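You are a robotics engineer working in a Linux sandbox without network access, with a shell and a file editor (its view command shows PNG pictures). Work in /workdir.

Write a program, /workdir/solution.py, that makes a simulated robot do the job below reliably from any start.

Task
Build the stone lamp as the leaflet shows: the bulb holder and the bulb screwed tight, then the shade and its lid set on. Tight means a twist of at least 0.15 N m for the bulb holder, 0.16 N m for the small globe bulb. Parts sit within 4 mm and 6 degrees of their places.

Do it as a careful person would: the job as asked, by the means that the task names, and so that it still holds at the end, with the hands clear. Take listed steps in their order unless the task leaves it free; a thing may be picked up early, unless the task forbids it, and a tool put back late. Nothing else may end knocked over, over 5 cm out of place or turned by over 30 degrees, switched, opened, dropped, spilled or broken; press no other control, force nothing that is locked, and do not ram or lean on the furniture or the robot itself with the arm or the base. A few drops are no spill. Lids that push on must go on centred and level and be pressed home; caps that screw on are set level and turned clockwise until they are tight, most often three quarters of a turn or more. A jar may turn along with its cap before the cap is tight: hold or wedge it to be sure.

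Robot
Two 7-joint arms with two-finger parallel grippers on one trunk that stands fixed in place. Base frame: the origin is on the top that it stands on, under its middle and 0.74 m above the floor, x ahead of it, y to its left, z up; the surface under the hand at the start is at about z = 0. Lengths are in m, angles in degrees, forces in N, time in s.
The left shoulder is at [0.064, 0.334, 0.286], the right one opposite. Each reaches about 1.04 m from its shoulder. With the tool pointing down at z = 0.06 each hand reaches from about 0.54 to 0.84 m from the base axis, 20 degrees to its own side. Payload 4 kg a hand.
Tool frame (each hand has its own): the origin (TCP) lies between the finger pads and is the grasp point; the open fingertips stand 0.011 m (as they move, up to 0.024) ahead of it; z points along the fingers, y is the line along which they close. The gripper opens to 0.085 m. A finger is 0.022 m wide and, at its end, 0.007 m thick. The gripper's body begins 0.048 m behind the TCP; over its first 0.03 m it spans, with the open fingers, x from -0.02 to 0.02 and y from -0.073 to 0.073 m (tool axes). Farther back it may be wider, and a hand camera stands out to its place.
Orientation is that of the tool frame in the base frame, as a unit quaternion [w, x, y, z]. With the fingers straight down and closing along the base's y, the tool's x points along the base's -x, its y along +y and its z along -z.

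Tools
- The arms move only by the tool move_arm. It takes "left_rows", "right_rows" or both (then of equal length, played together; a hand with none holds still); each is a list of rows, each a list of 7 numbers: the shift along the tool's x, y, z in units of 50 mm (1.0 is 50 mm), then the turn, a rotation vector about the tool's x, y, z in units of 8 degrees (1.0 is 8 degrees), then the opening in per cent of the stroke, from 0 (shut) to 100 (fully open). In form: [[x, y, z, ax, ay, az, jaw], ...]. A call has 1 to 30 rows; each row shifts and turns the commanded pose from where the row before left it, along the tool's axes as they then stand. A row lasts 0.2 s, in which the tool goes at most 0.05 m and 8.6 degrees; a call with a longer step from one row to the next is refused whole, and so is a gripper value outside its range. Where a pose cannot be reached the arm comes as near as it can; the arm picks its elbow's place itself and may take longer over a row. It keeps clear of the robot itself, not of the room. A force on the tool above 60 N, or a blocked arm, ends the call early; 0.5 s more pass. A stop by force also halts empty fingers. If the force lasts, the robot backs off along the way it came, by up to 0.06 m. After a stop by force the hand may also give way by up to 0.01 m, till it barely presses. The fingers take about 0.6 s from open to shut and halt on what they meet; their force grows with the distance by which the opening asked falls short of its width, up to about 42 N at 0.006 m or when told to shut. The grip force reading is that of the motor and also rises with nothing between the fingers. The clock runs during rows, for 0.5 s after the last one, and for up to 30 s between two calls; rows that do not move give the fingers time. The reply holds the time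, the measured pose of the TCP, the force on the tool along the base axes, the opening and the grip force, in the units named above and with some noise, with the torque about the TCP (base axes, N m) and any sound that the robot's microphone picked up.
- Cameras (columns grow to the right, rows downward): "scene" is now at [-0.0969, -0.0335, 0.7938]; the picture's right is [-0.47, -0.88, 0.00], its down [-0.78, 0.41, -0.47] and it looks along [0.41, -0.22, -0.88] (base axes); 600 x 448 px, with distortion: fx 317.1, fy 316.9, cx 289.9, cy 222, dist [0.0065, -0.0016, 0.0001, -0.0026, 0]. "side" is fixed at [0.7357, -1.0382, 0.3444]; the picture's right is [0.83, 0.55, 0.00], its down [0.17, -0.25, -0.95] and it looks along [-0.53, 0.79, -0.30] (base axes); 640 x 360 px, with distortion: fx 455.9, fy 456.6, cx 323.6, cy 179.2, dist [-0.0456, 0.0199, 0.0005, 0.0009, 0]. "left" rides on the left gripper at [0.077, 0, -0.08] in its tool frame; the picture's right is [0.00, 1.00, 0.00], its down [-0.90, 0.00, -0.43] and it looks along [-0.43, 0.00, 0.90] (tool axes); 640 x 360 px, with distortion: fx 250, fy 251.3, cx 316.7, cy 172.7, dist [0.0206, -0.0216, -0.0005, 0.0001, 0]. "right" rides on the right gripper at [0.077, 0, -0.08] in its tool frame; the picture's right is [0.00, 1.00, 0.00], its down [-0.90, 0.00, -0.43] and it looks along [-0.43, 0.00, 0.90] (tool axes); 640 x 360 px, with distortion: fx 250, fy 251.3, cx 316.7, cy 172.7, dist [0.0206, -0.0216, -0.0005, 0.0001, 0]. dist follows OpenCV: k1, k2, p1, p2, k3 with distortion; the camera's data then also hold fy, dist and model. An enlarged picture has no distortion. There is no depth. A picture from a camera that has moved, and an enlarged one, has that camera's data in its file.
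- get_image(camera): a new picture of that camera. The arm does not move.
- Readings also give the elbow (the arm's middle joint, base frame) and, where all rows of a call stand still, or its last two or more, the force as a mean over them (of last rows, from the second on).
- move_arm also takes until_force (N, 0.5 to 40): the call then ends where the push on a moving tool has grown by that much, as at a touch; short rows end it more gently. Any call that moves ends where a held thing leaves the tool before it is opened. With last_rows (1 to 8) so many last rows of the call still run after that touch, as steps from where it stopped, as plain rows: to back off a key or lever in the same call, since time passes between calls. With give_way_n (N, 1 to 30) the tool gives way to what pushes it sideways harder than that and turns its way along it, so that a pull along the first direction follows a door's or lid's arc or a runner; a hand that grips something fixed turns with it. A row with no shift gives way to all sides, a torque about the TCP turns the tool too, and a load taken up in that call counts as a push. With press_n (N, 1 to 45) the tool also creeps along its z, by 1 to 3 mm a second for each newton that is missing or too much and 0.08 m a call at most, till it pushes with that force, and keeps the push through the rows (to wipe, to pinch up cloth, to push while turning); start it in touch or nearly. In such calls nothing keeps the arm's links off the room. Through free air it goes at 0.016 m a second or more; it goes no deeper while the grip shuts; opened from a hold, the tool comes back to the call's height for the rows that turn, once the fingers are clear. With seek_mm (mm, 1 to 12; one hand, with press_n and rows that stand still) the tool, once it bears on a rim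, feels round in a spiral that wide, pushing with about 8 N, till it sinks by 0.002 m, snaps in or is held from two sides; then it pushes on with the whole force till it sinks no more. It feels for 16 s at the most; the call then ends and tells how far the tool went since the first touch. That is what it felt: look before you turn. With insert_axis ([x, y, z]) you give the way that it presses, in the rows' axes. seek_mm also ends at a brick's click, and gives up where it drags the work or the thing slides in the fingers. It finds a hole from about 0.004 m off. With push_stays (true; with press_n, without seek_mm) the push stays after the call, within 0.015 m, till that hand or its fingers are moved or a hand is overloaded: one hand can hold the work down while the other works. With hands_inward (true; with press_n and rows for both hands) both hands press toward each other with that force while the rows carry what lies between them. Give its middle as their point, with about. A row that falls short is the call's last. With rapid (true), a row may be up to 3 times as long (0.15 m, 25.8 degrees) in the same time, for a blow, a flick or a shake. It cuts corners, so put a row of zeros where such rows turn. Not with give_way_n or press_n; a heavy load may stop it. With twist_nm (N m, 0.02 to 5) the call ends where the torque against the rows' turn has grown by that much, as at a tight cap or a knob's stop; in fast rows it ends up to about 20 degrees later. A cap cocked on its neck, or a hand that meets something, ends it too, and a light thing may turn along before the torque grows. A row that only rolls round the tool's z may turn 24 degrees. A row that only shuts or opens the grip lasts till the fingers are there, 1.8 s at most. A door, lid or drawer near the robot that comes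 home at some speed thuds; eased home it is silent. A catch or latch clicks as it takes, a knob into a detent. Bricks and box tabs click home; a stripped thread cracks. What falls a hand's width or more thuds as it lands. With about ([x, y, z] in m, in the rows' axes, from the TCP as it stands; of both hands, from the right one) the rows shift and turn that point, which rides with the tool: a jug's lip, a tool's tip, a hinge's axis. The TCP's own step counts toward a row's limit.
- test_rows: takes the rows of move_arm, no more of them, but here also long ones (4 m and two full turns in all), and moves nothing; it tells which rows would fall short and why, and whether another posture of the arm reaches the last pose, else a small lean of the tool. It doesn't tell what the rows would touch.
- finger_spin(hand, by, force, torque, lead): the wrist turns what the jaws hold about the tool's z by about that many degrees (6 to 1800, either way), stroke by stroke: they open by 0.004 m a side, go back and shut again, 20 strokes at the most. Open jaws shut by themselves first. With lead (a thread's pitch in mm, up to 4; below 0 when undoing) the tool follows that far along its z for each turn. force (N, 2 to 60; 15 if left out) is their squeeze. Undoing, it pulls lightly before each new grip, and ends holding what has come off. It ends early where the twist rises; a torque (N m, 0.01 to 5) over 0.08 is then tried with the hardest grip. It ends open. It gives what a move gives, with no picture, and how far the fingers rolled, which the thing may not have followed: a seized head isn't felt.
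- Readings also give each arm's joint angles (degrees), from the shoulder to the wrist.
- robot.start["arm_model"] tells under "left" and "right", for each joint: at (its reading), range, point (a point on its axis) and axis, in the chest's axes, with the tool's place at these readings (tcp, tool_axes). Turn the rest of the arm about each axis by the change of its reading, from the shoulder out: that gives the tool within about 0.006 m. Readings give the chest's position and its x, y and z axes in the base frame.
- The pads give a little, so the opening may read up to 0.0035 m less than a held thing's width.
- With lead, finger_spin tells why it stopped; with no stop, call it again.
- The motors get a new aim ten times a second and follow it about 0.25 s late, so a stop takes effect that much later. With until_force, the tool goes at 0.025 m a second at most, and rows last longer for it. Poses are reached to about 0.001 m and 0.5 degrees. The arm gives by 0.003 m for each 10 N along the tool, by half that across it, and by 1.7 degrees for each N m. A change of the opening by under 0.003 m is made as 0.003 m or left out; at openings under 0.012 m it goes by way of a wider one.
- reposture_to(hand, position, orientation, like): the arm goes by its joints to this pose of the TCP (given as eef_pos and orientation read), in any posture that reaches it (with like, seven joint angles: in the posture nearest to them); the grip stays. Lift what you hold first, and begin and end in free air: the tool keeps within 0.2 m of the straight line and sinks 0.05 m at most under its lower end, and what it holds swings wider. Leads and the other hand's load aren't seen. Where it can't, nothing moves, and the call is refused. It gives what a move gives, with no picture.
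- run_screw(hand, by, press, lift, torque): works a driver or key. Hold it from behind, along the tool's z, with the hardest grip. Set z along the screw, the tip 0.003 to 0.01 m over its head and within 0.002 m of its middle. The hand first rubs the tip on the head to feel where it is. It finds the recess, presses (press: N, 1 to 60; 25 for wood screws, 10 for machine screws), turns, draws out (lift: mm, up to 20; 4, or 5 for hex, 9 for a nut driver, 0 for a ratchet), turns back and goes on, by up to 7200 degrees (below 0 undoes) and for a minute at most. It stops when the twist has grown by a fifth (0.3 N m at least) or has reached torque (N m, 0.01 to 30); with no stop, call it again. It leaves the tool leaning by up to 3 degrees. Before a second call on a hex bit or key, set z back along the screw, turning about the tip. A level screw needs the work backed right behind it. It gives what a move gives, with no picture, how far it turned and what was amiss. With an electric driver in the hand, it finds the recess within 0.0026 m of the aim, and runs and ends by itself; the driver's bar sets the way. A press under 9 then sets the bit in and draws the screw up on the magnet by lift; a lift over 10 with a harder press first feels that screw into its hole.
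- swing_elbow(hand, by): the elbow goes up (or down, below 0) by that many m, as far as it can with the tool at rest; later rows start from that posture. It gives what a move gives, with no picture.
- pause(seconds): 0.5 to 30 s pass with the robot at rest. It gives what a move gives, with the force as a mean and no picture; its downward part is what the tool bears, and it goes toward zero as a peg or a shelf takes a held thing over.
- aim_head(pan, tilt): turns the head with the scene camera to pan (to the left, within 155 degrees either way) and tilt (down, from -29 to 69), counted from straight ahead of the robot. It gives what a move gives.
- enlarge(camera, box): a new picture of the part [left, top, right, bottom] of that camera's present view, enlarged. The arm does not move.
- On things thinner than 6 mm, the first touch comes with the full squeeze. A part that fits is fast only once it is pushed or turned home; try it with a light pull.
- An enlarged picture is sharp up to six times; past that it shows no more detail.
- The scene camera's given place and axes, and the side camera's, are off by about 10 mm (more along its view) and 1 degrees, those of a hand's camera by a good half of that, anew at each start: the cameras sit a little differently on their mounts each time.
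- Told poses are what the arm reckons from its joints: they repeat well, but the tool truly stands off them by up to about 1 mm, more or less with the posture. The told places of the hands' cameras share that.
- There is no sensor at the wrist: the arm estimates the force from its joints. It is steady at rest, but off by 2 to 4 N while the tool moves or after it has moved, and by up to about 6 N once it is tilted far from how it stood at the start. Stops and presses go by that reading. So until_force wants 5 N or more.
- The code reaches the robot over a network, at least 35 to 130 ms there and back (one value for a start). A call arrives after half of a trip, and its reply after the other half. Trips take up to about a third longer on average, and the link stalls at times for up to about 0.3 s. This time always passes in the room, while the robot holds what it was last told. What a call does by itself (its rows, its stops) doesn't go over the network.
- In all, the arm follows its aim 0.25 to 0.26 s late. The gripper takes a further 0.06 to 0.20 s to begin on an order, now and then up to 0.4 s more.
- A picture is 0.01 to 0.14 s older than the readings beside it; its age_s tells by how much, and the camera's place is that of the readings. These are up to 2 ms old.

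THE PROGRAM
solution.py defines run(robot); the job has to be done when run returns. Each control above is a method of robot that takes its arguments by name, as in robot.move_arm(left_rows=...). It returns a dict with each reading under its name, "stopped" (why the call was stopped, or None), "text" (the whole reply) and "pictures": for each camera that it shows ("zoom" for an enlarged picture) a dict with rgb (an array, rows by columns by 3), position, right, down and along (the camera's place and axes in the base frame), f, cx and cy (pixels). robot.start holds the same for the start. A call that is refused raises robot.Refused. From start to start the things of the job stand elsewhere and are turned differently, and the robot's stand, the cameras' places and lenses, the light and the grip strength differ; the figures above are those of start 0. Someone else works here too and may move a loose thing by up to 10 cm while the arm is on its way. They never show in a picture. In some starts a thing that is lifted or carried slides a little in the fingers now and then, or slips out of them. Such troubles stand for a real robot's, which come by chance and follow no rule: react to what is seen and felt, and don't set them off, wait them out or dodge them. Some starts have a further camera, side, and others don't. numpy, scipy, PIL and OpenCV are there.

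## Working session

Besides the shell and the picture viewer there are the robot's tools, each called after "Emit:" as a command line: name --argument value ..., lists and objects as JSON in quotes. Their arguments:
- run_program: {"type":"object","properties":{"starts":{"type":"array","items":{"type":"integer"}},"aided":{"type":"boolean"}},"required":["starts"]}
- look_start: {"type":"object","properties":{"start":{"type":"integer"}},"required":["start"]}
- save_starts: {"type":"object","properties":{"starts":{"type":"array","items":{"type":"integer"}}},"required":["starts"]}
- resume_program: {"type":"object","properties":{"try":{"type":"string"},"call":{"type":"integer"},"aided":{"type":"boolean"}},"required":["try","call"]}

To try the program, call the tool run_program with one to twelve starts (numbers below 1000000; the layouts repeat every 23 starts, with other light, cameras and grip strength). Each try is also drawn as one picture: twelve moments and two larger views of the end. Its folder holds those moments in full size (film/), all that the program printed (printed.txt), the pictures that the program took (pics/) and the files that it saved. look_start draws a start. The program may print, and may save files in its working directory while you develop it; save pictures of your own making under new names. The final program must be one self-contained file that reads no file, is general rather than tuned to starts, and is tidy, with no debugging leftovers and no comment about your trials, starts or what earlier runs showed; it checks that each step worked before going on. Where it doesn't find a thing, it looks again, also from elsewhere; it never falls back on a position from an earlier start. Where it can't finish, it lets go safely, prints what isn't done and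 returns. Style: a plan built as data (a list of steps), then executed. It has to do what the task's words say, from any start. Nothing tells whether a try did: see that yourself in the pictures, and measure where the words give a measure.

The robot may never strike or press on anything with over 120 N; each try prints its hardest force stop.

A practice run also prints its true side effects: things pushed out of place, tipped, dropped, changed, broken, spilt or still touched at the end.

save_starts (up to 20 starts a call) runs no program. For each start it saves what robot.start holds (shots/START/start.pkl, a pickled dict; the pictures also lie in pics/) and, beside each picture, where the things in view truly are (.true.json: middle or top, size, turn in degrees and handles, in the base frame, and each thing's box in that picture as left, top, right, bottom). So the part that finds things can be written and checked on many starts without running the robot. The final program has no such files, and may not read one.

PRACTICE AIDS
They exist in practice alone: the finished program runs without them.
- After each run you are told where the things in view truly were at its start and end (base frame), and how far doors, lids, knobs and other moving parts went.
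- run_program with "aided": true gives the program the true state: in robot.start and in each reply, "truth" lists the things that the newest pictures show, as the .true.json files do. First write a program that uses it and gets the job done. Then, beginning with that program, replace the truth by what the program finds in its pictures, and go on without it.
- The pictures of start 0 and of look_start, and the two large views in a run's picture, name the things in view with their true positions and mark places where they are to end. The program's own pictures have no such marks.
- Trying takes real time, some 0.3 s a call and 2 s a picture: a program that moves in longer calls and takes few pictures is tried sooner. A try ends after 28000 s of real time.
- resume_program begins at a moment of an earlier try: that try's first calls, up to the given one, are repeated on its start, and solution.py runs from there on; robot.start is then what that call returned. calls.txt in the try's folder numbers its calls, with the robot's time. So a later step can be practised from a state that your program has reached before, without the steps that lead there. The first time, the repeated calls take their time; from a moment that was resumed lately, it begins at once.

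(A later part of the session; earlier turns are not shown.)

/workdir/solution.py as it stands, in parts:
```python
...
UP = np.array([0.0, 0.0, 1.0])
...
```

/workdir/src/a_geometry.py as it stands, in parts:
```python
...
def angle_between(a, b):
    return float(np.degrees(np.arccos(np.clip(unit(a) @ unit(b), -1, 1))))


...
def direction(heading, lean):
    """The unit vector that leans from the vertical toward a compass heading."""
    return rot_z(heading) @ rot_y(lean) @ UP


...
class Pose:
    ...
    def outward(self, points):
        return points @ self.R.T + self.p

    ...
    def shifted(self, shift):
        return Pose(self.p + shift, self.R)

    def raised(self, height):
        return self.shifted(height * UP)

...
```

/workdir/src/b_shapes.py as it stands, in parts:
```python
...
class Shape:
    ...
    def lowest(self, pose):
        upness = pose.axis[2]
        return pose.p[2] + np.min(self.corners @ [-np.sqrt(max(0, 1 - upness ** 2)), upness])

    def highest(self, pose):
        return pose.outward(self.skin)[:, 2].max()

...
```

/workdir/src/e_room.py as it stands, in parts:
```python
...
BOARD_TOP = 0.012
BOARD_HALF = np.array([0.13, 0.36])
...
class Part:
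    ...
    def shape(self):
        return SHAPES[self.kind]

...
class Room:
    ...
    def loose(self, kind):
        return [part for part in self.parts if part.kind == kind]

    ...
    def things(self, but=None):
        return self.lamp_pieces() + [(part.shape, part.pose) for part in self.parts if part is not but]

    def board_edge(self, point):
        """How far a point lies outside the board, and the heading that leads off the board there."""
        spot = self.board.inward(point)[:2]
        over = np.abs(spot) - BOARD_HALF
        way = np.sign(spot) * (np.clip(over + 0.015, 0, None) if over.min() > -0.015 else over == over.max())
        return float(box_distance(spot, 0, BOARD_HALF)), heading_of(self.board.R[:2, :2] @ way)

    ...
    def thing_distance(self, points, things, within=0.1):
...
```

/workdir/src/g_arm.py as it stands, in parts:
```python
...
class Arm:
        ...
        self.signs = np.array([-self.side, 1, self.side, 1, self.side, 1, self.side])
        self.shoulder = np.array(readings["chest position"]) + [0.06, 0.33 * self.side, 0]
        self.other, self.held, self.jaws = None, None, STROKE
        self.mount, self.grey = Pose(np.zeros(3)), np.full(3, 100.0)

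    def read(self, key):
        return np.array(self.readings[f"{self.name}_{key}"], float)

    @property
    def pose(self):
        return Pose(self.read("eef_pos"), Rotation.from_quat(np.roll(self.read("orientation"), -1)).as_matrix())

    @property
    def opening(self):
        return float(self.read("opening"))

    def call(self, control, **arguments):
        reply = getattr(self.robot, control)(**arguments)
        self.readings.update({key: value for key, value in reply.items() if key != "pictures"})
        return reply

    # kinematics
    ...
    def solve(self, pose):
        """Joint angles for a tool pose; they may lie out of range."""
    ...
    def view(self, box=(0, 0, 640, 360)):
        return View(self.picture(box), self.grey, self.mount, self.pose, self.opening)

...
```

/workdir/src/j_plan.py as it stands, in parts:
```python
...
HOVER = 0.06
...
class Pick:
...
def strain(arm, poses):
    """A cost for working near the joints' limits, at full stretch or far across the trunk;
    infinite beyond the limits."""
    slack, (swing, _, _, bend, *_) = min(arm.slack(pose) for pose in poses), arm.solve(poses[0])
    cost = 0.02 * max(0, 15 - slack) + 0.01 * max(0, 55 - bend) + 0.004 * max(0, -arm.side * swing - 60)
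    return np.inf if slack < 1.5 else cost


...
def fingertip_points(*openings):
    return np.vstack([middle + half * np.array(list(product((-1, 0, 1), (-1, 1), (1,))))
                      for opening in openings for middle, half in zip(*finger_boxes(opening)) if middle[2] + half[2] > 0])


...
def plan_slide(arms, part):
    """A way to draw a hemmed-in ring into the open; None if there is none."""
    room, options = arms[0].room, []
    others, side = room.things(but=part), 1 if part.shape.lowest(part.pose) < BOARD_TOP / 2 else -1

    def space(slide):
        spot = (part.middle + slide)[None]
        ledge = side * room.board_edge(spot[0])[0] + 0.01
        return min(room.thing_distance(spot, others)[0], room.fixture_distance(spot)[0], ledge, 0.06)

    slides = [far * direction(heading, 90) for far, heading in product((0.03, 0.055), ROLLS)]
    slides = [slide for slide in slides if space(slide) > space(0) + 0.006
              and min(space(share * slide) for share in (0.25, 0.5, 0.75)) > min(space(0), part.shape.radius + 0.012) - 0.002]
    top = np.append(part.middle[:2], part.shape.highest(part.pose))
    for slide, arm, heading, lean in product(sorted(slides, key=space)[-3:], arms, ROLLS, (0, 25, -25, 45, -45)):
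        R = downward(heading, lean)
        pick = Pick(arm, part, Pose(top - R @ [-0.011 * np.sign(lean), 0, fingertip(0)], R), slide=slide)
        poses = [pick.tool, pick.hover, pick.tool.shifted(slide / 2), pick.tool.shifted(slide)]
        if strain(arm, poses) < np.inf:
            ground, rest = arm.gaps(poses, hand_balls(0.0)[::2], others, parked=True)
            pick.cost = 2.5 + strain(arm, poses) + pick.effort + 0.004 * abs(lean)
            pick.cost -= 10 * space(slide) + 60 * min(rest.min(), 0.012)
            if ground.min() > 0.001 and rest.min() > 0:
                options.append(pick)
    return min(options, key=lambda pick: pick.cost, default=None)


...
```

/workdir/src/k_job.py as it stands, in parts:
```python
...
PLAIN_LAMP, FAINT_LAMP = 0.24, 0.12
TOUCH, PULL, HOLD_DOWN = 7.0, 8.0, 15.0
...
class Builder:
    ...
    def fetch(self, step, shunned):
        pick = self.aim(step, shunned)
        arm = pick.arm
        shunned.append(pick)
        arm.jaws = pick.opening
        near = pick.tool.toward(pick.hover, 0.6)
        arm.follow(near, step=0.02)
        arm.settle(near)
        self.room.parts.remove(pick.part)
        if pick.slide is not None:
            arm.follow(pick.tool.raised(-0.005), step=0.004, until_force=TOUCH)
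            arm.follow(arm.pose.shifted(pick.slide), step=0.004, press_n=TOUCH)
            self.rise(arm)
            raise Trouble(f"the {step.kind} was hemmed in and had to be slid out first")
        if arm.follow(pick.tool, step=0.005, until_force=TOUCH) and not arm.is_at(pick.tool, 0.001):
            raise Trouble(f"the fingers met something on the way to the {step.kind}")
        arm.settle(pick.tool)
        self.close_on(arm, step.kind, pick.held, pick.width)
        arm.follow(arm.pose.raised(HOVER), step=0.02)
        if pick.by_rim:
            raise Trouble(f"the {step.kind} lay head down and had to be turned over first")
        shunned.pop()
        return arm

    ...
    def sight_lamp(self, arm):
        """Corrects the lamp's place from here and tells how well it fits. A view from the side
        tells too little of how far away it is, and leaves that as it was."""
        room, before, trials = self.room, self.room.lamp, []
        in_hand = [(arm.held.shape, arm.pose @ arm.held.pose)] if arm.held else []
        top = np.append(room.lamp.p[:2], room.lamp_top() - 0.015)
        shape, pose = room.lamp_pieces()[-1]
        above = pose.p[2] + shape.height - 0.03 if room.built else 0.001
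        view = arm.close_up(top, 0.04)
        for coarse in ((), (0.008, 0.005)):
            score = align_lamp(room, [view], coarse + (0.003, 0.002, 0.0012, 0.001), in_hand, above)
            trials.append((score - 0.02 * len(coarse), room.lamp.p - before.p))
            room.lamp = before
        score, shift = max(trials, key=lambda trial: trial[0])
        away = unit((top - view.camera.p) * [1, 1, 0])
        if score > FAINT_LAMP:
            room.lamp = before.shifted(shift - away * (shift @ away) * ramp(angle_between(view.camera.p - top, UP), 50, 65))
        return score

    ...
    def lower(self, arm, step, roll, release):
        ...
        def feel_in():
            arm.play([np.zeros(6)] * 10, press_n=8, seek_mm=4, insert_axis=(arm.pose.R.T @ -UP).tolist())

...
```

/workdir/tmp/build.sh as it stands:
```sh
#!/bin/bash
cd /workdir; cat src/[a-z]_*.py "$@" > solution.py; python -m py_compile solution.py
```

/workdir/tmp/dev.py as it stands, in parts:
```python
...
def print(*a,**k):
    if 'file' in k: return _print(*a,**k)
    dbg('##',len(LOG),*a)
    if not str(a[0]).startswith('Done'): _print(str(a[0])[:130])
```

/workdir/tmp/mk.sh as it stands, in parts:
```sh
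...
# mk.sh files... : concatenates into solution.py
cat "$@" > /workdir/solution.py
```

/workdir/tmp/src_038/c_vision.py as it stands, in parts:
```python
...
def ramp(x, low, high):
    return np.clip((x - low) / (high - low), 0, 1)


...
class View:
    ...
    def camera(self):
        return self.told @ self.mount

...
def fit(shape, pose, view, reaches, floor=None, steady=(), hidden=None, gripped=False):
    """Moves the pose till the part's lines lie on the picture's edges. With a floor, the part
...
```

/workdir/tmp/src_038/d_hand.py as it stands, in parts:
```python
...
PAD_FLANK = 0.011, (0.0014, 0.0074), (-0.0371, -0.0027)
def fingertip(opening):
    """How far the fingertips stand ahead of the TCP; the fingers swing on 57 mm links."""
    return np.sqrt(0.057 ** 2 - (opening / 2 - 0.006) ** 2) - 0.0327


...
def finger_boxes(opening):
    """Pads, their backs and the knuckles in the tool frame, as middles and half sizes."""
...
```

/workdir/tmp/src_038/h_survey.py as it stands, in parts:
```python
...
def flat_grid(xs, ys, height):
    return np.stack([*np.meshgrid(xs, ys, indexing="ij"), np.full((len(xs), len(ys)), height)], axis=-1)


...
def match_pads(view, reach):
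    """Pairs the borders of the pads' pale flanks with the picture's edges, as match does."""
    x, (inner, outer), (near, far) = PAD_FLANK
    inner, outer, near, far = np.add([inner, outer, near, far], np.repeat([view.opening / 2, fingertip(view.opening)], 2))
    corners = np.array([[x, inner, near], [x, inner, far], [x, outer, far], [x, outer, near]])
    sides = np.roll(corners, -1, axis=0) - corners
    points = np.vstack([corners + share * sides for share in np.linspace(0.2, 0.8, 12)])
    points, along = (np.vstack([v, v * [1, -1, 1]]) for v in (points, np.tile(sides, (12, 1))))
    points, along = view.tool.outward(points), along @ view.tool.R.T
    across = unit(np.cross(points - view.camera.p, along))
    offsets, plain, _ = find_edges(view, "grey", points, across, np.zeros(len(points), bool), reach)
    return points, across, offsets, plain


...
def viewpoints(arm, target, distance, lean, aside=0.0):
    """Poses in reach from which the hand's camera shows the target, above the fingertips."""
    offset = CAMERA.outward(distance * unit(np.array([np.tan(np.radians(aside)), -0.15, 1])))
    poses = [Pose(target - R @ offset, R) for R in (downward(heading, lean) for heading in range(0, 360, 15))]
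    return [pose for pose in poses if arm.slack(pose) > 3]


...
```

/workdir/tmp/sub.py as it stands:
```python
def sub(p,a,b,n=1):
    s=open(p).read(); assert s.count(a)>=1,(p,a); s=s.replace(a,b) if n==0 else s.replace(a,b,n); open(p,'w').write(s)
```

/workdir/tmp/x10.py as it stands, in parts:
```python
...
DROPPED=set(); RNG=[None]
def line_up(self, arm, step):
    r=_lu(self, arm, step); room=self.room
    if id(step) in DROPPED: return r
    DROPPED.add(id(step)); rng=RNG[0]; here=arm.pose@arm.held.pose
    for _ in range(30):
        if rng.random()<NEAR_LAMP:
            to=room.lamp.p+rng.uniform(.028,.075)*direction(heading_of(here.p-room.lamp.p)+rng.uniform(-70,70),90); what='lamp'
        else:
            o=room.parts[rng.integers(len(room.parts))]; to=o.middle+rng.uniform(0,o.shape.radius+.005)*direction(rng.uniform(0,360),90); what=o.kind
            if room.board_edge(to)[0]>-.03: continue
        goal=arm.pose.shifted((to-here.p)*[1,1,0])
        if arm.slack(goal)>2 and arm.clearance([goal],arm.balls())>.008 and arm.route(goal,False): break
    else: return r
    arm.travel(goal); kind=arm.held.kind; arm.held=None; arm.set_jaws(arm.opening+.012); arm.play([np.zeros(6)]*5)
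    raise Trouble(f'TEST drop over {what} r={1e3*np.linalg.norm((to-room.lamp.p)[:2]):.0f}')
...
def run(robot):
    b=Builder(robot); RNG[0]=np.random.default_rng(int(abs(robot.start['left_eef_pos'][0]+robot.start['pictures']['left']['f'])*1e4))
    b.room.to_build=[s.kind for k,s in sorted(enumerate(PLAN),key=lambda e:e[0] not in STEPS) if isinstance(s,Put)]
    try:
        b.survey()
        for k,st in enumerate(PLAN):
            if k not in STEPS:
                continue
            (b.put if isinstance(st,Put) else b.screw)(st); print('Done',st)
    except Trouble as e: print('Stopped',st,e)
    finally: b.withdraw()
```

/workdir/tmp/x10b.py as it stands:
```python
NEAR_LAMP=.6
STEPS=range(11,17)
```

Emit:
run_program --starts '[0]' --aided true

```text
start 0: the program ran to its end; ended at 5 s after 2 calls; force stops 0; side effects: none; picture: runs/041_start0/film.png
truly, at the start (base frame, m): green stone disc middle [0.409, -0.009, 0.019], turned -180.0 degrees; brass spacer middle [0.458, -0.504, 0.017], turned -87.0 degrees; red stone disc middle [0.304, 0.035, 0.019], turned -160.0 degrees; brass spacer middle [0.417, -0.529, 0.017], turned 83.0 degrees; blue stone disc middle [0.28, -0.363, 0.019], turned -167.0 degrees; brass spacer middle [0.501, -0.466, 0.017], turned -122.0 degrees; yellow stone disc middle [0.322, 0.14, 0.007], turned -10.0 degrees; brass spacer middle [0.398, -0.421, 0.017], turned 121.0 degrees; purple stone disc middle [0.475, -0.084, 0.019], turned -130.0 degrees; brass spacer middle [0.358, -0.632, 0.005], turned 119.0 degrees; white stone disc middle [0.239, -0.046, 0.014], turned 131.0 degrees; amber lamp shade middle [0.375, -0.344, 0.051], turned 177.0 degrees; brass shade lid middle [0.503, -0.595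, 0.026], turned -30.0 degrees; bulb holder middle [0.302, -0.454, 0.03], turned 170.0 degrees; small globe bulb middle [0.431, -0.6, 0.025], turned -3.0 degrees; lamp leaflet middle [0.627, -0.03, 0.133], turned -90.0 degrees
truly, at the end (base frame, m): green stone disc middle [0.409, -0.009, 0.019], turned -180.0 degrees; brass spacer middle [0.458, -0.504, 0.017], turned -87.0 degrees; red stone disc middle [0.304, 0.035, 0.019], turned -160.0 degrees; brass spacer middle [0.417, -0.529, 0.017], turned 83.0 degrees; blue stone disc middle [0.28, -0.363, 0.019], turned -167.0 degrees; brass spacer middle [0.501, -0.466, 0.017], turned -122.0 degrees; yellow stone disc middle [0.322, 0.14, 0.007], turned -10.0 degrees; brass spacer middle [0.398, -0.421, 0.017], turned 121.0 degrees; purple stone disc middle [0.475, -0.084, 0.019], turned -130.0 degrees; brass spacer middle [0.358, -0.632, 0.005], turned 119.0 degrees; white stone disc middle [0.239, -0.046, 0.014], turned 131.0 degrees; amber lamp shade middle [0.375, -0.344, 0.051], turned 177.0 degrees; brass shade lid middle [0.503, -0.595, 0.026], turned -30.0 degrees; bulb holder middle [0.302, -0.454, 0.03], turned 170.0 degrees; small globe bulb middle [0.431, -0.6, 0.025], turned -3.0 degrees; lamp leaflet middle [0.627, -0.03, 0.133], turned -90.0 degrees
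[-0.0004  0.0204 -0.0163] t: 5.1
left_eef_pos: [0.4511, -0.0885, 0.2925]
left_orientation: [0.0, 0.0, 1.0, -0.001]
left_contact_force: [-0.1, 0.2, 0.3]
left_torque: [-0.03, -0.02, 0.0]
left_opening: 0.0853
left_gripper_force: 0.1
left_joint angles: [42.6, 38.4, -9.5, 54.7, 5.8, 87.2, 129.7]
left_elbow: [0.2558, 0.1581, 0.616
```

```bash
cd /workdir && cat > tmp/e1.py <<'E'
exec(open('tmp/sub.py').read())
sub('src/g_arm.py','''    def call(self, control, **arguments):''','''    @property
    def plumb(self):
        """Straight down, in the tool's axes."""
        return (self.pose.R.T @ -UP).tolist()

    def call(self, control, **arguments):''')
sub('src/k_job.py','insert_axis=(arm.pose.R.T @ -UP).tolist())','insert_axis=arm.plumb)')
sub('src/k_job.py','step=0.004, press_n=TOUCH)','step=0.004, press_n=TOUCH, insert_axis=arm.plumb)')
E
python tmp/e1.py; tmp/build.sh; awk 'length>120{print FILENAME": "FNR": "length": "$0}' src/*.py; python -m pyflakes solution.py 2>&1 | head; python - <<'E'
import re,collections
s=open('/workdir/solution.py').read()
names=set(re.findall(r'def (\w+)',s))|set(re.findall(r'^([A-Z_]+)\b',s,re.M))|set(n for l in re.findall(r'^([A-Z_, ]+) =',s,re.M) for n in l.replace(',',' ').split())
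print([n for n in names if len(re.findall(r'\b'+n+r'\b',s))<2])
E
```

```text
src/b_shapes.py: 65: 122:         counts = np.where(self.corners[:, 0] > 0, np.maximum(12, 2 * np.pi * self.corners[:, 0] / spacing), 0).astype(int)
src/b_shapes.py: 121: 134:                            (7.8, 18.4), (7.8, 26.2), (6.2, 27.9, 1), (0, 27.9)], (7.9, 18.4, 26.2), (140, 180), rim=(28.8, 6.5, 9.3)),
src/f_find.py: 83: 130:             for pose in (fit(shape, seed, view, reaches, **terms), fit(shape, centred, view, reaches[1:], floor, steady, hidden)):
src/g_arm.py: 226: 122:                     self.call("reposture_to", hand=self.name, position=plain.p.tolist(), orientation=[0, 1, 0, 0], **like)
src/h_survey.py: 55: 125:     spots = [np.linspace(start, end, int(np.linalg.norm(np.subtract(end, start)) / 0.005))[1:-1] for start, end, *_ in sides]
src/h_survey.py: 118: 122:     inner, outer, near, far = np.add([inner, outer, near, far], np.repeat([view.opening / 2, fingertip(view.opening)], 2))
src/j_plan.py: 144: 122:                       for opening in openings for middle, half in zip(*finger_boxes(opening)) if middle[2] + half[2] > 0])
src/j_plan.py: 187: 126:               and min(space(share * slide) for share in (0.25, 0.5, 0.75)) > min(space(0), part.shape.radius + 0.012) - 0.002]
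src/j_plan.py: 207: 126:     around = [(other, pose) for other, pose in room.things(but=part) if other.highest(pose) > shape.lowest(part.pose) + 0.002]
src/j_plan.py: 237: 122:     spots = room.board.outward(flat_grid(*(np.arange(0.04 - half, half - 0.035, 0.02) for half in BOARD_HALF), BOARD_TOP))
src/k_job.py: 92: 122:                 poses = sorted(viewpoints(arm, target, 0.38, 10), key=lambda pose: -pose.R[:, 0] @ direction(heading, 90))
src/k_job.py: 105: 134:         for part in sorted(room.loose(step.kind), key=lambda part: -room.thing_distance(part.middle[None], room.things(but=part))[0]):
src/k_job.py: 197: 124:             room.lamp = before.shifted(shift - away * (shift @ away) * ramp(angle_between(view.camera.p - top, UP), 50, 65))
src/k_job.py: 409: 123:             cost = strain(arm, [tool, tool.raised(HOVER)]) + 0.002 * abs(arm.solve(tool)[6]) + 0.1 * (arm is not self.busy)
python3.13: No module named pyflakes
['__matmul__']
```

```bash
cd /workdir && cat > tmp/e1.py <<'E'
exec(open('tmp/sub.py').read())
sub('src/b_shapes.py','''        counts = np.where(self.corners[:, 0] > 0, np.maximum(12, 2 * np.pi * self.corners[:, 0] / spacing), 0).astype(int)
''','''        radii = self.corners[:, 0]
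        counts = np.where(radii > 0, np.maximum(12, 2 * np.pi * radii / spacing), 0).astype(int)
''')
sub('src/b_shapes.py','''(0, 27.9)], (7.9, 18.4, 26.2), (140, 180), rim=(28.8, 6.5, 9.3)),''','''(0, 27.9)],
                 (7.9, 18.4, 26.2), (140, 180), rim=(28.8, 6.5, 9.3)),''')
sub('src/f_find.py','''            for pose in (fit(shape, seed, view, reaches, **terms), fit(shape, centred, view, reaches[1:], floor, steady, hidden)):
''','''            for pose in (fit(shape, seed, view, reaches, **terms),
                         fit(shape, centred, view, reaches[1:], floor, steady, hidden)):
''')
sub('src/g_arm.py','''                    self.call("reposture_to", hand=self.name, position=plain.p.tolist(), orientation=[0, 1, 0, 0], **like)
''','''                    self.call("reposture_to", hand=self.name, position=plain.p.tolist(), orientation=[0, 1, 0, 0],
                              **like)
''')
sub('src/h_survey.py','''    spots = [np.linspace(start, end, int(np.linalg.norm(np.subtract(end, start)) / 0.005))[1:-1] for start, end, *_ in sides]
''','''    spots = [np.linspace(start, end, int(np.linalg.norm(np.subtract(end, start)) / 0.005))[1:-1]
             for start, end, *_ in sides]
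''')
sub('src/h_survey.py','''    x, (inner, outer), (near, far) = PAD_FLANK
    inner, outer, near, far = np.add([inner, outer, near, far], np.repeat([view.opening / 2, fingertip(view.opening)], 2))
''','''    x, ys, zs = PAD_FLANK
    (inner, outer), (near, far) = np.add(ys, view.opening / 2), np.add(zs, fingertip(view.opening))
''')
sub('src/j_plan.py','''    return np.vstack([middle + half * np.array(list(product((-1, 0, 1), (-1, 1), (1,))))
                      for opening in openings for middle, half in zip(*finger_boxes(opening)) if middle[2] + half[2] > 0])
''','''    boxes = [box for opening in openings for box in zip(*finger_boxes(opening))]
    ends = np.array(list(product((-1, 0, 1), (-1, 1), (1,))))
    return np.vstack([middle + half * ends for middle, half in boxes if middle[2] + half[2] > 0])
''')
sub('src/j_plan.py','''    slides = [slide for slide in slides if space(slide) > space(0) + 0.006
              and min(space(share * slide) for share in (0.25, 0.5, 0.75)) > min(space(0), part.shape.radius + 0.012) - 0.002]
''','''    needed = min(space(0), part.shape.radius + 0.012) - 0.002
    slides = [slide for slide in slides if space(slide) > space(0) + 0.006
              and min(space(share * slide) for share in (0.25, 0.5, 0.75)) > needed]
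''')
sub('src/j_plan.py','''    around = [(other, pose) for other, pose in room.things(but=part) if other.highest(pose) > shape.lowest(part.pose) + 0.002]
''','''    floor = shape.lowest(part.pose)
    around = [(other, pose) for other, pose in room.things(but=part) if other.highest(pose) > floor + 0.002]
''')
sub('src/j_plan.py','''    spots = room.board.outward(flat_grid(*(np.arange(0.04 - half, half - 0.035, 0.02) for half in BOARD_HALF), BOARD_TOP))
    spots = spots.reshape(-1, 3)
''','''    ticks = [np.arange(0.04 - half, half - 0.035, 0.02) for half in BOARD_HALF]
    spots = room.board.outward(flat_grid(*ticks, BOARD_TOP)).reshape(-1, 3)
''')
sub('src/k_job.py','''                poses = sorted(viewpoints(arm, target, 0.38, 10), key=lambda pose: -pose.R[:, 0] @ direction(heading, 90))
''','''                poses = viewpoints(arm, target, 0.38, 10)
                poses.sort(key=lambda pose: -pose.R[:, 0] @ direction(heading, 90))
''')
sub('src/k_job.py','''        for part in sorted(room.loose(step.kind), key=lambda part: -room.thing_distance(part.middle[None], room.things(but=part))[0]):
''','''        for part in sorted(room.loose(step.kind), key=room.space_round, reverse=True):
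''')
sub('src/e_room.py','''    def board_edge(self, point):''','''    def space_round(self, part):
        return self.thing_distance(part.middle[None], self.things(but=part))[0]

    def board_edge(self, point):''')
sub('src/k_job.py','''        if score > FAINT_LAMP:
            room.lamp = before.shifted(shift - away * (shift @ away) * ramp(angle_between(view.camera.p - top, UP), 50, 65))
''','''        sideways = ramp(angle_between(view.camera.p - top, UP), 50, 65)
        if score > FAINT_LAMP:
            room.lamp = before.shifted(shift - sideways * away * (shift @ away))
''')
sub('src/k_job.py','''            cost = strain(arm, [tool, tool.raised(HOVER)]) + 0.002 * abs(arm.solve(tool)[6]) + 0.1 * (arm is not self.busy)
            options.append((cost, arm, tool))
''','''            cost = strain(arm, [tool, tool.raised(HOVER)]) + 0.002 * abs(arm.solve(tool)[6])
            options.append((cost + 0.1 * (arm is not self.busy), arm, tool))
''')
E
python tmp/e1.py; tmp/build.sh; awk 'length>120{print FILENAME": "FNR": "length}' src/*.py; time python tmp/dry.py 1q 0 2 5 8 11 15 19 21
```

```text
0 b0.38,-0.25 49s r1360 
2 b0.28,0.25 66s r1531 <8,0s> <6,0s>
5 b0.38,-0.25 41s r1282 
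8 b0.28,-0.25 46s r1451 <7,0s>
11 b0.28,-0.25 53s r1540 <6,0s> <6,0s> <5,0s> <5,0s>
15 b0.28,0.05 41s r1395 <6,0s>
19 b0.28,0.15 51s r1568 <7,0s>
21 b0.38,-0.25 44s r1461 
real	3m18.262s
user	6m24.240s
sys	0m1.993s
```

```bash
cd /workdir && cp -r src tmp/src_042 && python - <<'E'
exec(open('tmp/sub.py').read())
sub('tmp/x10.py',"    DROPPED.add(id(step)); rng=RNG[0];","    DROPPED.add(id(step))\n    if step.ring and RNG[0].random()>RING_DROP: return r\n    rng=RNG[0];")
sub('tmp/x10.py',"        else:\n            o=room.parts","        elif not room.parts or rng.random()<.6:\n            to=room.board.outward(np.append(rng.uniform(-1,1,2)*(BOARD_HALF-[.02,.1]),0)); what='board'\n            if np.linalg.norm((to-room.lamp.p)[:2])<.04: continue\n        else:\n            o=room.parts")
sub('tmp/x10.py',"print('Stopped',st,e)","print(f'Stopped {st}: {e}')")
E
printf 'NEAR_LAMP=.6\nRING_DROP=.2\nSTEPS=range(17)\n' > tmp/x10b.py; tmp/build.sh tmp/dev.py tmp/x10b.py tmp/x10.py
```

```text
(no output)
```

Emit:
run_program --starts '[1,3,5,10,13,17,20,82]' --aided true

```text
start 1: the program ran to its end; ended at 1747 s after 993 calls; force stops 0; side effects: lamp stone was dropped, not set down; lamp shade was dropped, not set down; lamp holder was dropped, not set down; picture: runs/042_start1/film.png
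truly, at the start (base frame, m): green stone disc middle [0.34, 0.485, 0.019], turned -90.0 degrees; brass spacer middle [0.354, 0.044, 0.017], turned 75.0 degrees; red stone disc middle [0.373, 0.605, 0.019], turned -52.0 degrees; brass spacer middle [0.31, 0.192, 0.017], turned 123.0 degrees; blue stone disc middle [0.164, 0.415, 0.019], turned -150.0 degrees; brass spacer middle [0.375, 0.19, 0.017], turned 139.0 degrees; yellow stone disc middle [0.164, 0.493, 0.019], turned -177.0 degrees; brass spacer middle [0.36, -0.168, 0.005], turned 47.0 degrees; purple stone disc middle [0.367, 0.397, 0.019], turned 100.0 degrees; brass spacer middle [0.257, 0.185, 0.017], turned 128.0 degrees; white stone disc middle [0.264, 0.478, 0.019], turned 119.0 degrees; amber lamp shade middle [0.39, 0.118, 0.051], turned -11.0 degrees; brass shade lid middle [0.426, -0.099, 0.021], turned -77.0 degrees; bulb holder middle [0.192, 0.005, 0.03], turned -45.0 degrees; small globe bulb middle [0.253, 0.098, 0.025], turned 36.0 degrees; lamp leaflet middle [0.532, 0.46, 0.133], turned -90.0 degrees
truly, at the end (base frame, m): green stone disc middle [0.247, 0.283, 0.047], turned -4.0 degrees; brass spacer middle [0.247, 0.282, 0.08], turned 100.0 degrees; red stone disc middle [0.248, 0.283, 0.069], turned -148.0 degrees; brass spacer middle [0.247, 0.283, 0.102], turned 45.0 degrees; blue stone disc middle [0.247, 0.282, 0.091], turned 175.0 degrees; brass spacer middle [0.247, 0.282, 0.124], turned -76.0 degrees; yellow stone disc middle [0.247, 0.283, 0.113], turned 179.0 degrees; brass spacer middle [0.247, 0.283, 0.058], turned 41.0 degrees; purple stone disc middle [0.247, 0.282, 0.135], turned 115.0 degrees; brass spacer middle [0.247, 0.283, 0.146], turned -104.0 degrees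; white stone disc middle [0.247, 0.283, 0.157], turned 142.0 degrees; amber lamp shade middle [0.247, 0.282, 0.205], turned -8.0 degrees; brass shade lid middle [-0.04, 0.494, 0.016], turned -158.0 degrees; bulb holder middle [0.247, 0.283, 0.181], turned -111.0 degrees; small globe bulb middle [0.247, 0.283, 0.213], turned -73.0 degrees
truly, parts that move: iron heat dial turns from 0 (shut) to 270 (open) degrees: 0 at the start, 0 to 0 on the way, 0 at the end
Trying again to put the green stone on: TEST drop over lamp r=35.
Trying again to put the purple stone on: TEST drop over board r=70.
Trying again to put the purple stone on: the purple stone was hemmed in and had to be slid out first.
Trying again to put the holder on: TEST drop over lamp r=50.
Trying again to put the holder on: the right hand cannot bring the holder on as it holds it.
Trying again to put the bulb on: TEST drop over lamp r=43.
Trying again to put the bulb on: it is not on the lamp.
Trying again to put the shade on: TEST drop over board r=190.
Trying again to put the lid on: TEST drop over lamp r=61.
Trying again to put the lid on: it is not on the lamp.
Trying again to put the lid on: no hand can get at the lid.
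Trying again to put the lid on: no hand can get at the lid.
Trying again to put the lid on: no hand can get at the lid.
Trying again to put the lid on: no hand can get at the lid.
Trying again to put the lid on: no hand can get at the lid.
Trying again to put the lid on: no hand can get at the lid.
Stopped put the lid on: it did not work in several attempts
cpu 253 t 1747.1 pics 217 calls 776 built 14

start 3: the program ran to its end; ended at 779 s after 404 calls; force stops 0; side effects: none; picture: runs/042_start3/film.png
truly, at the start (base frame, m): green stone disc middle [0.325, 0.291, 0.019], turned -180.0 degrees; brass spacer middle [0.396, -0.234, 0.017], turned -140.0 degrees; red stone disc middle [0.167, 0.424, 0.014], turned -164.0 degrees; brass spacer middle [0.379, -0.338, 0.005], turned -26.0 degrees; blue stone disc middle [0.263, 0.391, 0.019], turned 131.0 degrees; brass spacer middle [0.226, -0.197, 0.017], turned -67.0 degrees; yellow stone disc middle [0.359, 0.362, 0.019], turned -90.0 degrees; brass spacer middle [0.418, 0.02, 0.011], turned -35.0 degrees; purple stone disc middle [0.392, 0.243, 0.019], turned -100.0 degrees; brass spacer middle [0.251, -0.017, 0.017], turned 34.0 degrees; white stone disc middle [0.202, 0.322, 0.019], turned -82.0 degrees; amber lamp shade middle [0.317, -0.261, 0.051], turned -142.0 degrees; brass shade lid middle [0.219, -0.332, 0.02], turned 84.0 degrees; bulb holder middle [0.371, 0.122, 0.03], turned 103.0 degrees; small globe bulb middle [0.229, -0.061, 0.025], turned 132.0 degrees; lamp leaflet middle [0.527, 0.27, 0.133], turned -90.0 degrees
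truly, at the end (base frame, m): green stone disc middle [0.245, 0.086, 0.048], turned -173.0 degrees; brass spacer middle [0.245, 0.085, 0.125], turned -141.0 degrees; red stone disc middle [0.245, 0.085, 0.07], turned -147.0 degrees; brass spacer middle [0.245, 0.086, 0.103], turned 65.0 degrees; blue stone disc middle [0.246, 0.085, 0.092], turned 81.0 degrees; brass spacer middle [0.245, 0.085, 0.081], turned -97.0 degrees; yellow stone disc middle [0.245, 0.086, 0.114], turned -89.0 degrees; brass spacer middle [0.245, 0.085, 0.059], turned 109.0 degrees; purple stone disc middle [0.246, 0.085, 0.136], turned -10.0 degrees; brass spacer middle [0.225, 0.12, 0.046], turned 54.0 degrees; white stone disc middle [0.201, 0.32, 0.019], turned -83.0 degrees; amber lamp shade middle [0.317, -0.261, 0.051], turned -142.0 degrees; brass shade lid middle [0.219, -0.332, 0.02], turned 84.0 degrees; bulb holder middle [0.371, 0.122, 0.03], turned 103.0 degrees; small globe bulb middle [0.229, -0.061, 0.025], turned 132.0 degrees; lamp leaflet middle [0.527, 0.27, 0.133], turned -90.0 degrees
truly, parts that move: iron heat dial turns from 0 (shut) to 270 (open) degrees: 0 at the start, 0 to 0 on the way, 0 at the end
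Trying again to put the blue stone on: TEST drop over white stone r=228.
Trying again to put the spacer on: TEST drop over lamp r=38.
Trying again to put the spacer on: it is not on the lamp.
Trying again to put the spacer on: no hand can get at the spacer.
Trying again to put the spacer on: no hand can get at the spacer.
Trying again to put the spacer on: no hand can get at the spacer.
Trying again to put the spacer on: no hand can get at the spacer.
Trying again to put the spacer on: no hand can get at the spacer.
Trying again to put the spacer on: no hand can get at the spacer.
Stopped put the spacer on: it did not work in several attempts
cpu 242 t 778.6 pics 139 calls 265 built 9

start 5: the program ran to its end; ended at 1352 s after 758 calls; force stops 0; side effects: none; picture: runs/042_start5/film.png
truly, at the start (base frame, m): green stone disc middle [0.473, 0.005, 0.019], turned -62.0 degrees; brass spacer middle [0.523, -0.297, 0.005], turned -18.0 degrees; red stone disc middle [0.383, 0.119, 0.016], turned 149.0 degrees; brass spacer middle [0.408, -0.409, 0.017], turned 167.0 degrees; blue stone disc middle [0.451, -0.135, 0.019], turned 177.0 degrees; brass spacer middle [0.341, -0.405, 0.017], turned -176.0 degrees; yellow stone disc middle [0.483, 0.138, 0.007], turned 85.0 degrees; brass spacer middle [0.469, -0.284, 0.017], turned 173.0 degrees; purple stone disc middle [0.245, 0.053, 0.017], turned 140.0 degrees; brass spacer middle [0.419, -0.633, 0.005], turned 64.0 degrees; white stone disc middle [0.238, -0.108, 0.014], turned -95.0 degrees; amber lamp shade middle [0.338, -0.333, 0.051], turned 76.0 degrees; brass shade lid middle [0.392, -0.478, 0.026], turned -90.0 degrees; bulb holder middle [0.302, -0.47, 0.03], turned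 -90.0 degrees; small globe bulb middle [0.555, -0.518, 0.014], turned -100.0 degrees; lamp leaflet middle [0.627, -0.03, 0.133], turned -90.0 degrees
truly, at the end (base frame, m): green stone disc middle [0.345, -0.215, 0.047], turned -83.0 degrees; brass spacer middle [0.345, -0.215, 0.102], turned -9.0 degrees; red stone disc middle [0.345, -0.214, 0.069], turned 22.0 degrees; brass spacer middle [0.346, -0.215, 0.124], turned -151.0 degrees; blue stone disc middle [0.346, -0.215, 0.091], turned -172.0 degrees; brass spacer middle [0.346, -0.214, 0.146], turned -134.0 degrees; yellow stone disc middle [0.346, -0.214, 0.113], turned -24.0 degrees; brass spacer middle [0.345, -0.215, 0.08], turned 170.0 degrees; purple stone disc middle [0.346, -0.214, 0.135], turned 34.0 degrees; brass spacer middle [0.346, -0.215, 0.058], turned 108.0 degrees; white stone disc middle [0.346, -0.215, 0.157], turned -53.0 degrees; amber lamp shade middle [0.345, -0.215, 0.205], turned 45.0 degrees; brass shade lid middle [0.345, -0.216, 0.256], turned -106.0 degrees; bulb holder middle [0.345, -0.215, 0.181], turned -161.0 degrees; small globe bulb middle [0.345, -0.215, 0.213], turned -166.0 degrees
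Trying again to put the holder on: TEST drop over lamp r=30.
Trying again to put the bulb on: TEST drop over lamp r=62.
Trying again to put the bulb on: it is not on the lamp.
Trying again to put the shade on: TEST drop over lamp r=31.
Trying again to put the lid on: TEST drop over lamp r=53.
Trying again to put the lid on: it is not on the lamp.
cpu 180 t 1352.3 pics 194 calls 564 built 15

start 10: the program ran to its end; ended at 1685 s after 1025 calls; force stops 0; side effects: none; picture: runs/042_start10/film.png
truly, at the start (base frame, m): green stone disc middle [0.236, 0.056, 0.015], turned 100.0 degrees; brass spacer middle [0.338, -0.403, 0.017], turned 105.0 degrees; red stone disc middle [0.444, -0.056, 0.019], turned 133.0 degrees; brass spacer middle [0.451, -0.335, 0.017], turned -33.0 degrees; blue stone disc middle [0.481, 0.046, 0.019], turned 94.0 degrees; brass spacer middle [0.508, -0.552, 0.017], turned 120.0 degrees; yellow stone disc middle [0.414, 0.14, 0.007], turned -161.0 degrees; brass spacer middle [0.414, -0.632, 0.005], turned -122.0 degrees; purple stone disc middle [0.465, -0.147, 0.019], turned -123.0 degrees; brass spacer middle [0.337, -0.656, 0.005], turned -130.0 degrees; white stone disc middle [0.242, -0.191, 0.015], turned 7.0 degrees; amber lamp shade middle [0.445, -0.568, 0.051], turned -90.0 degrees; brass shade lid middle [0.392, -0.478, 0.026], turned -90.0 degrees; bulb holder middle [0.294, -0.481, 0.03], turned 47.0 degrees; small globe bulb middle [0.386, -0.404, 0.026], turned 174.0 degrees; lamp leaflet middle [0.625, -0.058, 0.133], turned -89.0 degrees
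truly, at the end (base frame, m): green stone disc middle [0.35, -0.216, 0.047], turned 140.0 degrees; brass spacer middle [0.349, -0.216, 0.146], turned 85.0 degrees; red stone disc middle [0.349, -0.216, 0.069], turned 118.0 degrees; brass spacer middle [0.349, -0.217, 0.124], turned -42.0 degrees; blue stone disc middle [0.349, -0.216, 0.091], turned 31.0 degrees; brass spacer middle [0.349, -0.216, 0.102], turned 145.0 degrees; yellow stone disc middle [0.349, -0.216, 0.113], turned 88.0 degrees; brass spacer middle [0.349, -0.216, 0.08], turned -111.0 degrees; purple stone disc middle [0.35, -0.216, 0.135], turned -133.0 degrees; brass spacer middle [0.349, -0.217, 0.058], turned -47.0 degrees; white stone disc middle [0.349, -0.217, 0.157], turned 54.0 degrees; amber lamp shade middle [0.348, -0.216, 0.205], turned -29.0 degrees; brass shade lid middle [0.349, -0.217, 0.256], turned -138.0 degrees; bulb holder middle [0.349, -0.216, 0.181], turned -27.0 degrees; small globe bulb middle [0.349, -0.216, 0.213], turned 106.0 degrees
Trying again to put the spacer on: the jaws closed to 0 mm, which is not the spacer's width.
Trying again to put the spacer on: TEST drop over lamp r=62.
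Trying again to put the holder on: TEST drop over board r=77.
Trying again to put the bulb on: TEST drop over board r=208.
Trying again to put the bulb on: it is not on the lamp.
Trying again to put the shade on: TEST drop over lid r=259.
Trying again to put the lid on: TEST drop over lamp r=44.
Trying again to put the lid on: the lid lay head down and had to be turned over first.
cpu 211 t 1685.2 pics 209 calls 816 built 15

start 13: the program ran to its end; ended at 816 s after 448 calls; force stops 0; side effects: none; picture: runs/042_start13/film.png
truly, at the start (base frame, m): green stone disc middle [0.255, 0.106, 0.019], turned 92.0 degrees; brass spacer middle [0.398, -0.284, 0.017], turned 7.0 degrees; red stone disc middle [0.17, 0.116, 0.016], turned 155.0 degrees; brass spacer middle [0.292, -0.395, 0.017], turned -80.0 degrees; blue stone disc middle [0.155, -0.01, 0.019], turned 72.0 degrees; brass spacer middle [0.393, -0.516, 0.017], turned -122.0 degrees; yellow stone disc middle [0.34, 0.029, 0.019], turned 120.0 degrees; brass spacer middle [0.403, -0.47, 0.017], turned -167.0 degrees; purple stone disc middle [0.138, -0.122, 0.014], turned 29.0 degrees; brass spacer middle [0.293, -0.314, 0.017], turned 127.0 degrees; white stone disc middle [0.25, -0.097, 0.019], turned 80.0 degrees; amber lamp shade middle [0.308, -0.631, 0.046], turned -115.0 degrees; brass shade lid middle [0.365, -0.368, 0.026], turned -77.0 degrees; bulb holder middle [0.208, -0.426, 0.03], turned 45.0 degrees; small globe bulb middle [0.393, -0.575, 0.026], turned -143.0 degrees; lamp leaflet middle [0.529, -0.029, 0.133], turned -89.0 degrees
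truly, at the end (base frame, m): green stone disc middle [0.246, -0.215, 0.048], turned 93.0 degrees; brass spacer middle [0.245, -0.215, 0.146], turned 22.0 degrees; red stone disc middle [0.245, -0.215, 0.07], turned -86.0 degrees; brass spacer middle [0.245, -0.215, 0.059], turned -83.0 degrees; blue stone disc middle [0.246, -0.215, 0.092], turned 86.0 degrees; brass spacer middle [0.245, -0.215, 0.102], turned -126.0 degrees; yellow stone disc middle [0.245, -0.215, 0.113], turned -45.0 degrees; brass spacer middle [0.245, -0.215, 0.124], turned -170.0 degrees; purple stone disc middle [0.245, -0.215, 0.135], turned 71.0 degrees; brass spacer middle [0.245, -0.215, 0.081], turned 142.0 degrees; white stone disc middle [0.245, -0.215, 0.157], turned 52.0 degrees; amber lamp shade middle [0.308, -0.632, 0.046], turned -115.0 degrees; brass shade lid middle [0.365, -0.368, 0.026], turned -77.0 degrees; bulb holder middle [0.084, -0.248, 0.018], turned 121.0 degrees; small globe bulb middle [0.391, -0.572, 0.026], turned 179.0 degrees
Trying again to put the spacer on: TEST drop over board r=148.
Trying again to put the holder on: TEST drop over lamp r=31.
Trying again to put the holder on: it is not on the lamp.
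Trying again to put the holder on: no hand can get at the holder.
Trying again to put the holder on: no hand can get at the holder.
Trying again to put the holder on: no hand can get at the holder.
Trying again to put the holder on: no hand can get at the holder.
Trying again to put the holder on: no hand can get at the holder.
Trying again to put the holder on: no hand can get at the holder.
Stopped put the holder on: it did not work in several attempts
cpu 190 t 816.0 pics 155 calls 293 built 11

start 17: the program ran to its end; ended at 969 s after 525 calls; force stops 0; side effects: none; picture: runs/042_start17/film.png
truly, at the start (base frame, m): green stone disc middle [0.322, 0.213, 0.019], turned -58.0 degrees; brass spacer middle [0.406, 0.023, 0.017], turned 142.0 degrees; red stone disc middle [0.256, 0.416, 0.016], turned -57.0 degrees; brass spacer middle [0.42, -0.252, 0.01], turned 86.0 degrees; blue stone disc middle [0.21, 0.207, 0.019], turned 10.0 degrees; brass spacer middle [0.422, -0.054, 0.005], turned -31.0 degrees; yellow stone disc middle [0.341, 0.402, 0.019], turned -155.0 degrees; brass spacer middle [0.278, -0.173, 0.017], turned -140.0 degrees; purple stone disc middle [0.361, 0.116, 0.019], turned 14.0 degrees; brass spacer middle [0.285, -0.011, 0.017], turned 94.0 degrees; white stone disc middle [0.218, 0.334, 0.019], turned -12.0 degrees; amber lamp shade middle [0.401, -0.134, 0.051], turned -76.0 degrees; brass shade lid middle [0.368, -0.347, 0.014], turned -110.0 degrees; bulb holder middle [0.184, -0.152, 0.03], turned -163.0 degrees; small globe bulb middle [0.218, -0.064, 0.026], turned -176.0 degrees; lamp leaflet middle [0.531, 0.27, 0.133], turned -91.0 degrees
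truly, at the end (base frame, m): green stone disc middle [0.245, 0.086, 0.048], turned -43.0 degrees; brass spacer middle [0.246, 0.085, 0.081], turned 112.0 degrees; red stone disc middle [0.245, 0.085, 0.07], turned -178.0 degrees; brass spacer middle [0.245, 0.085, 0.059], turned -145.0 degrees; blue stone disc middle [0.245, 0.085, 0.092], turned -6.0 degrees; brass spacer middle [0.245, 0.085, 0.125], turned -47.0 degrees; yellow stone disc middle [0.245, 0.085, 0.114], turned -100.0 degrees; brass spacer middle [0.244, 0.085, 0.103], turned -126.0 degrees; purple stone disc middle [0.245, 0.085, 0.135], turned 30.0 degrees; brass spacer middle [0.245, 0.085, 0.146], turned 94.0 degrees; white stone disc middle [0.226, -0.036, 0.031], turned 13.0 degrees; amber lamp shade middle [0.401, -0.134, 0.051], turned -76.0 degrees; brass shade lid middle [0.368, -0.347, 0.014], turned -110.0 degrees; bulb holder middle [0.184, -0.152, 0.03], turned -163.0 degrees; small globe bulb middle [0.217, -0.071, 0.026], turned -125.0 degrees; lamp leaflet middle [0.531, 0.27, 0.133], turned -91.0 degrees
Trying again to put the red stone on: the red stone slipped out of the left hand.
Trying again to put the yellow stone on: TEST drop over board r=262.
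Trying again to put the white stone on: TEST drop over lamp r=46.
Trying again to put the white stone on: no hand can get at the white stone.
Trying again to put the white stone on: the white stone was hemmed in and had to be slid out first.
Trying again to put the white stone on: the white stone was hemmed in and had to be slid out first.
Trying again to put the white stone on: the white stone was hemmed in and had to be slid out first.
Trying again to put the white stone on: the white stone was hemmed in and had to be slid out first.
Trying again to put the white stone on: the white stone was hemmed in and had to be slid out first.
Stopped put the white stone on: it did not work in several attempts
cpu 334 t 969.0 pics 183 calls 342 built 10

start 20: the program ran to its end; ended at 1564 s after 923 calls; force stops 0; side effects: lamp shade was dropped, not set down; lamp holder was dropped, not set down; lamp stone was dropped, not set down; picture: runs/042_start20/film.png
truly, at the start (base frame, m): green stone disc middle [0.478, -0.074, 0.019], turned 157.0 degrees; brass spacer middle [0.487, -0.514, 0.017], turned -26.0 degrees; red stone disc middle [0.279, 0.108, 0.019], turned -159.0 degrees; brass spacer middle [0.421, -0.33, 0.017], turned 167.0 degrees; blue stone disc middle [0.285, 0.022, 0.019], turned -86.0 degrees; brass spacer middle [0.32, -0.631, 0.005], turned -50.0 degrees; yellow stone disc middle [0.438, 0.126, 0.013], turned 129.0 degrees; brass spacer middle [0.373, -0.644, 0.005], turned -167.0 degrees; purple stone disc middle [0.237, -0.131, 0.014], turned 145.0 degrees; brass spacer middle [0.379, -0.426, 0.017], turned -40.0 degrees; white stone disc middle [0.491, -0.209, 0.019], turned 136.0 degrees; amber lamp shade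 middle [0.461, -0.641, 0.045], turned 72.0 degrees; brass shade lid middle [0.404, -0.494, 0.026], turned -176.0 degrees; bulb holder middle [0.289, -0.414, 0.03], turned -147.0 degrees; small globe bulb middle [0.374, -0.381, 0.026], turned -99.0 degrees; lamp leaflet middle [0.627, -0.03, 0.133], turned -90.0 degrees
truly, at the end (base frame, m): green stone disc middle [0.349, -0.217, 0.047], turned 172.0 degrees; brass spacer middle [0.349, -0.218, 0.058], turned -13.0 degrees; red stone disc middle [0.349, -0.217, 0.069], turned -162.0 degrees; brass spacer middle [0.35, -0.217, 0.124], turned -170.0 degrees; blue stone disc middle [0.349, -0.217, 0.091], turned -138.0 degrees; brass spacer middle [0.348, -0.217, 0.102], turned 17.0 degrees; yellow stone disc middle [0.349, -0.217, 0.113], turned 0.0 degrees; brass spacer middle [0.349, -0.217, 0.08], turned -85.0 degrees; purple stone disc middle [0.349, -0.217, 0.135], turned -177.0 degrees; brass spacer middle [0.349, -0.217, 0.146], turned -28.0 degrees; white stone disc middle [0.349, -0.217, 0.157], turned 126.0 degrees; amber lamp shade middle [0.348, -0.217, 0.205], turned -119.0 degrees; brass shade lid middle [0.349, -0.217, 0.256], turned -64.0 degrees; bulb holder middle [0.349, -0.217, 0.181], turned 165.0 degrees; small globe bulb middle [0.349, -0.217, 0.213], turned -69.0 degrees
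Trying again to put the green stone on: TEST drop over board r=79.
Trying again to put the spacer on: TEST drop over board r=204.
Trying again to put the holder on: TEST drop over lamp r=35.
Trying again to put the bulb on: TEST drop over board r=257.
Trying again to put the shade on: TEST drop over lamp r=54.
Trying again to put the shade on: it is not on the lamp.
Trying again to put the lid on: TEST drop over board r=211.
cpu 196 t 1563.7 pics 193 calls 730 built 15

start 82: the program ran to its end; ended at 1133 s after 655 calls; force stops 0; side effects: none; picture: runs/042_start82/film.png
truly, at the start (base frame, m): green stone disc middle [0.255, 0.106, 0.019], turned 92.0 degrees; brass spacer middle [0.398, -0.284, 0.017], turned 7.0 degrees; red stone disc middle [0.17, 0.116, 0.016], turned 155.0 degrees; brass spacer middle [0.292, -0.395, 0.017], turned -80.0 degrees; blue stone disc middle [0.155, -0.01, 0.019], turned 72.0 degrees; brass spacer middle [0.393, -0.516, 0.017], turned -122.0 degrees; yellow stone disc middle [0.34, 0.029, 0.019], turned 120.0 degrees; brass spacer middle [0.403, -0.47, 0.017], turned -167.0 degrees; purple stone disc middle [0.138, -0.122, 0.014], turned 29.0 degrees; brass spacer middle [0.293, -0.314, 0.017], turned 127.0 degrees; white stone disc middle [0.25, -0.097, 0.019], turned 80.0 degrees; amber lamp shade middle [0.308, -0.631, 0.046], turned -115.0 degrees; brass shade lid middle [0.365, -0.368, 0.026], turned -77.0 degrees; bulb holder middle [0.208, -0.426, 0.03], turned 45.0 degrees; small globe bulb middle [0.392, -0.575, 0.026], turned -143.0 degrees; lamp leaflet middle [0.529, -0.029, 0.133], turned -89.0 degrees
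truly, at the end (base frame, m): green stone disc middle [0.245, -0.214, 0.047], turned 93.0 degrees; brass spacer middle [0.245, -0.214, 0.058], turned -25.0 degrees; red stone disc middle [0.245, -0.214, 0.069], turned -71.0 degrees; brass spacer middle [0.245, -0.214, 0.08], turned -71.0 degrees; blue stone disc middle [0.245, -0.214, 0.091], turned -131.0 degrees; brass spacer middle [0.244, -0.214, 0.102], turned -127.0 degrees; yellow stone disc middle [0.244, -0.214, 0.113], turned -48.0 degrees; brass spacer middle [0.245, -0.214, 0.124], turned -172.0 degrees; purple stone disc middle [0.245, -0.215, 0.135], turned 33.0 degrees; brass spacer middle [0.245, -0.215, 0.146], turned -57.0 degrees; white stone disc middle [0.244, -0.215, 0.157], turned 65.0 degrees; amber lamp shade middle [0.308, -0.632, 0.046], turned -116.0 degrees; brass shade lid middle [0.365, -0.368, 0.026], turned -77.0 degrees; bulb holder middle [0.245, -0.214, 0.181], turned 71.0 degrees; small globe bulb middle [0.135, -0.279, 0.014], turned -12.0 degrees
Trying again to put the blue stone on: TEST drop over lamp r=72.
Trying again to put the spacer on: TEST drop over lamp r=53.
Trying again to put the purple stone on: TEST drop over lamp r=69.
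Trying again to put the holder on: TEST drop over lamp r=67.
Trying again to put the bulb on: TEST drop over lamp r=69.
Trying again to put the bulb on: it is not on the lamp.
Trying again to put the bulb on: no hand can get at the bulb.
Trying again to put the bulb on: no hand can get at the bulb.
Trying again to put the bulb on: no hand can get at the bulb.
Trying again to put the bulb on: no hand can get at the bulb.
Trying again to put the bulb on: no hand can get at the bulb.
Trying again to put the bulb on: no hand can get at the bulb.
Stopped put the bulb on: it did not work in several attempts
cpu 209 t 1132.5 pics 189 calls 466 built 12
```

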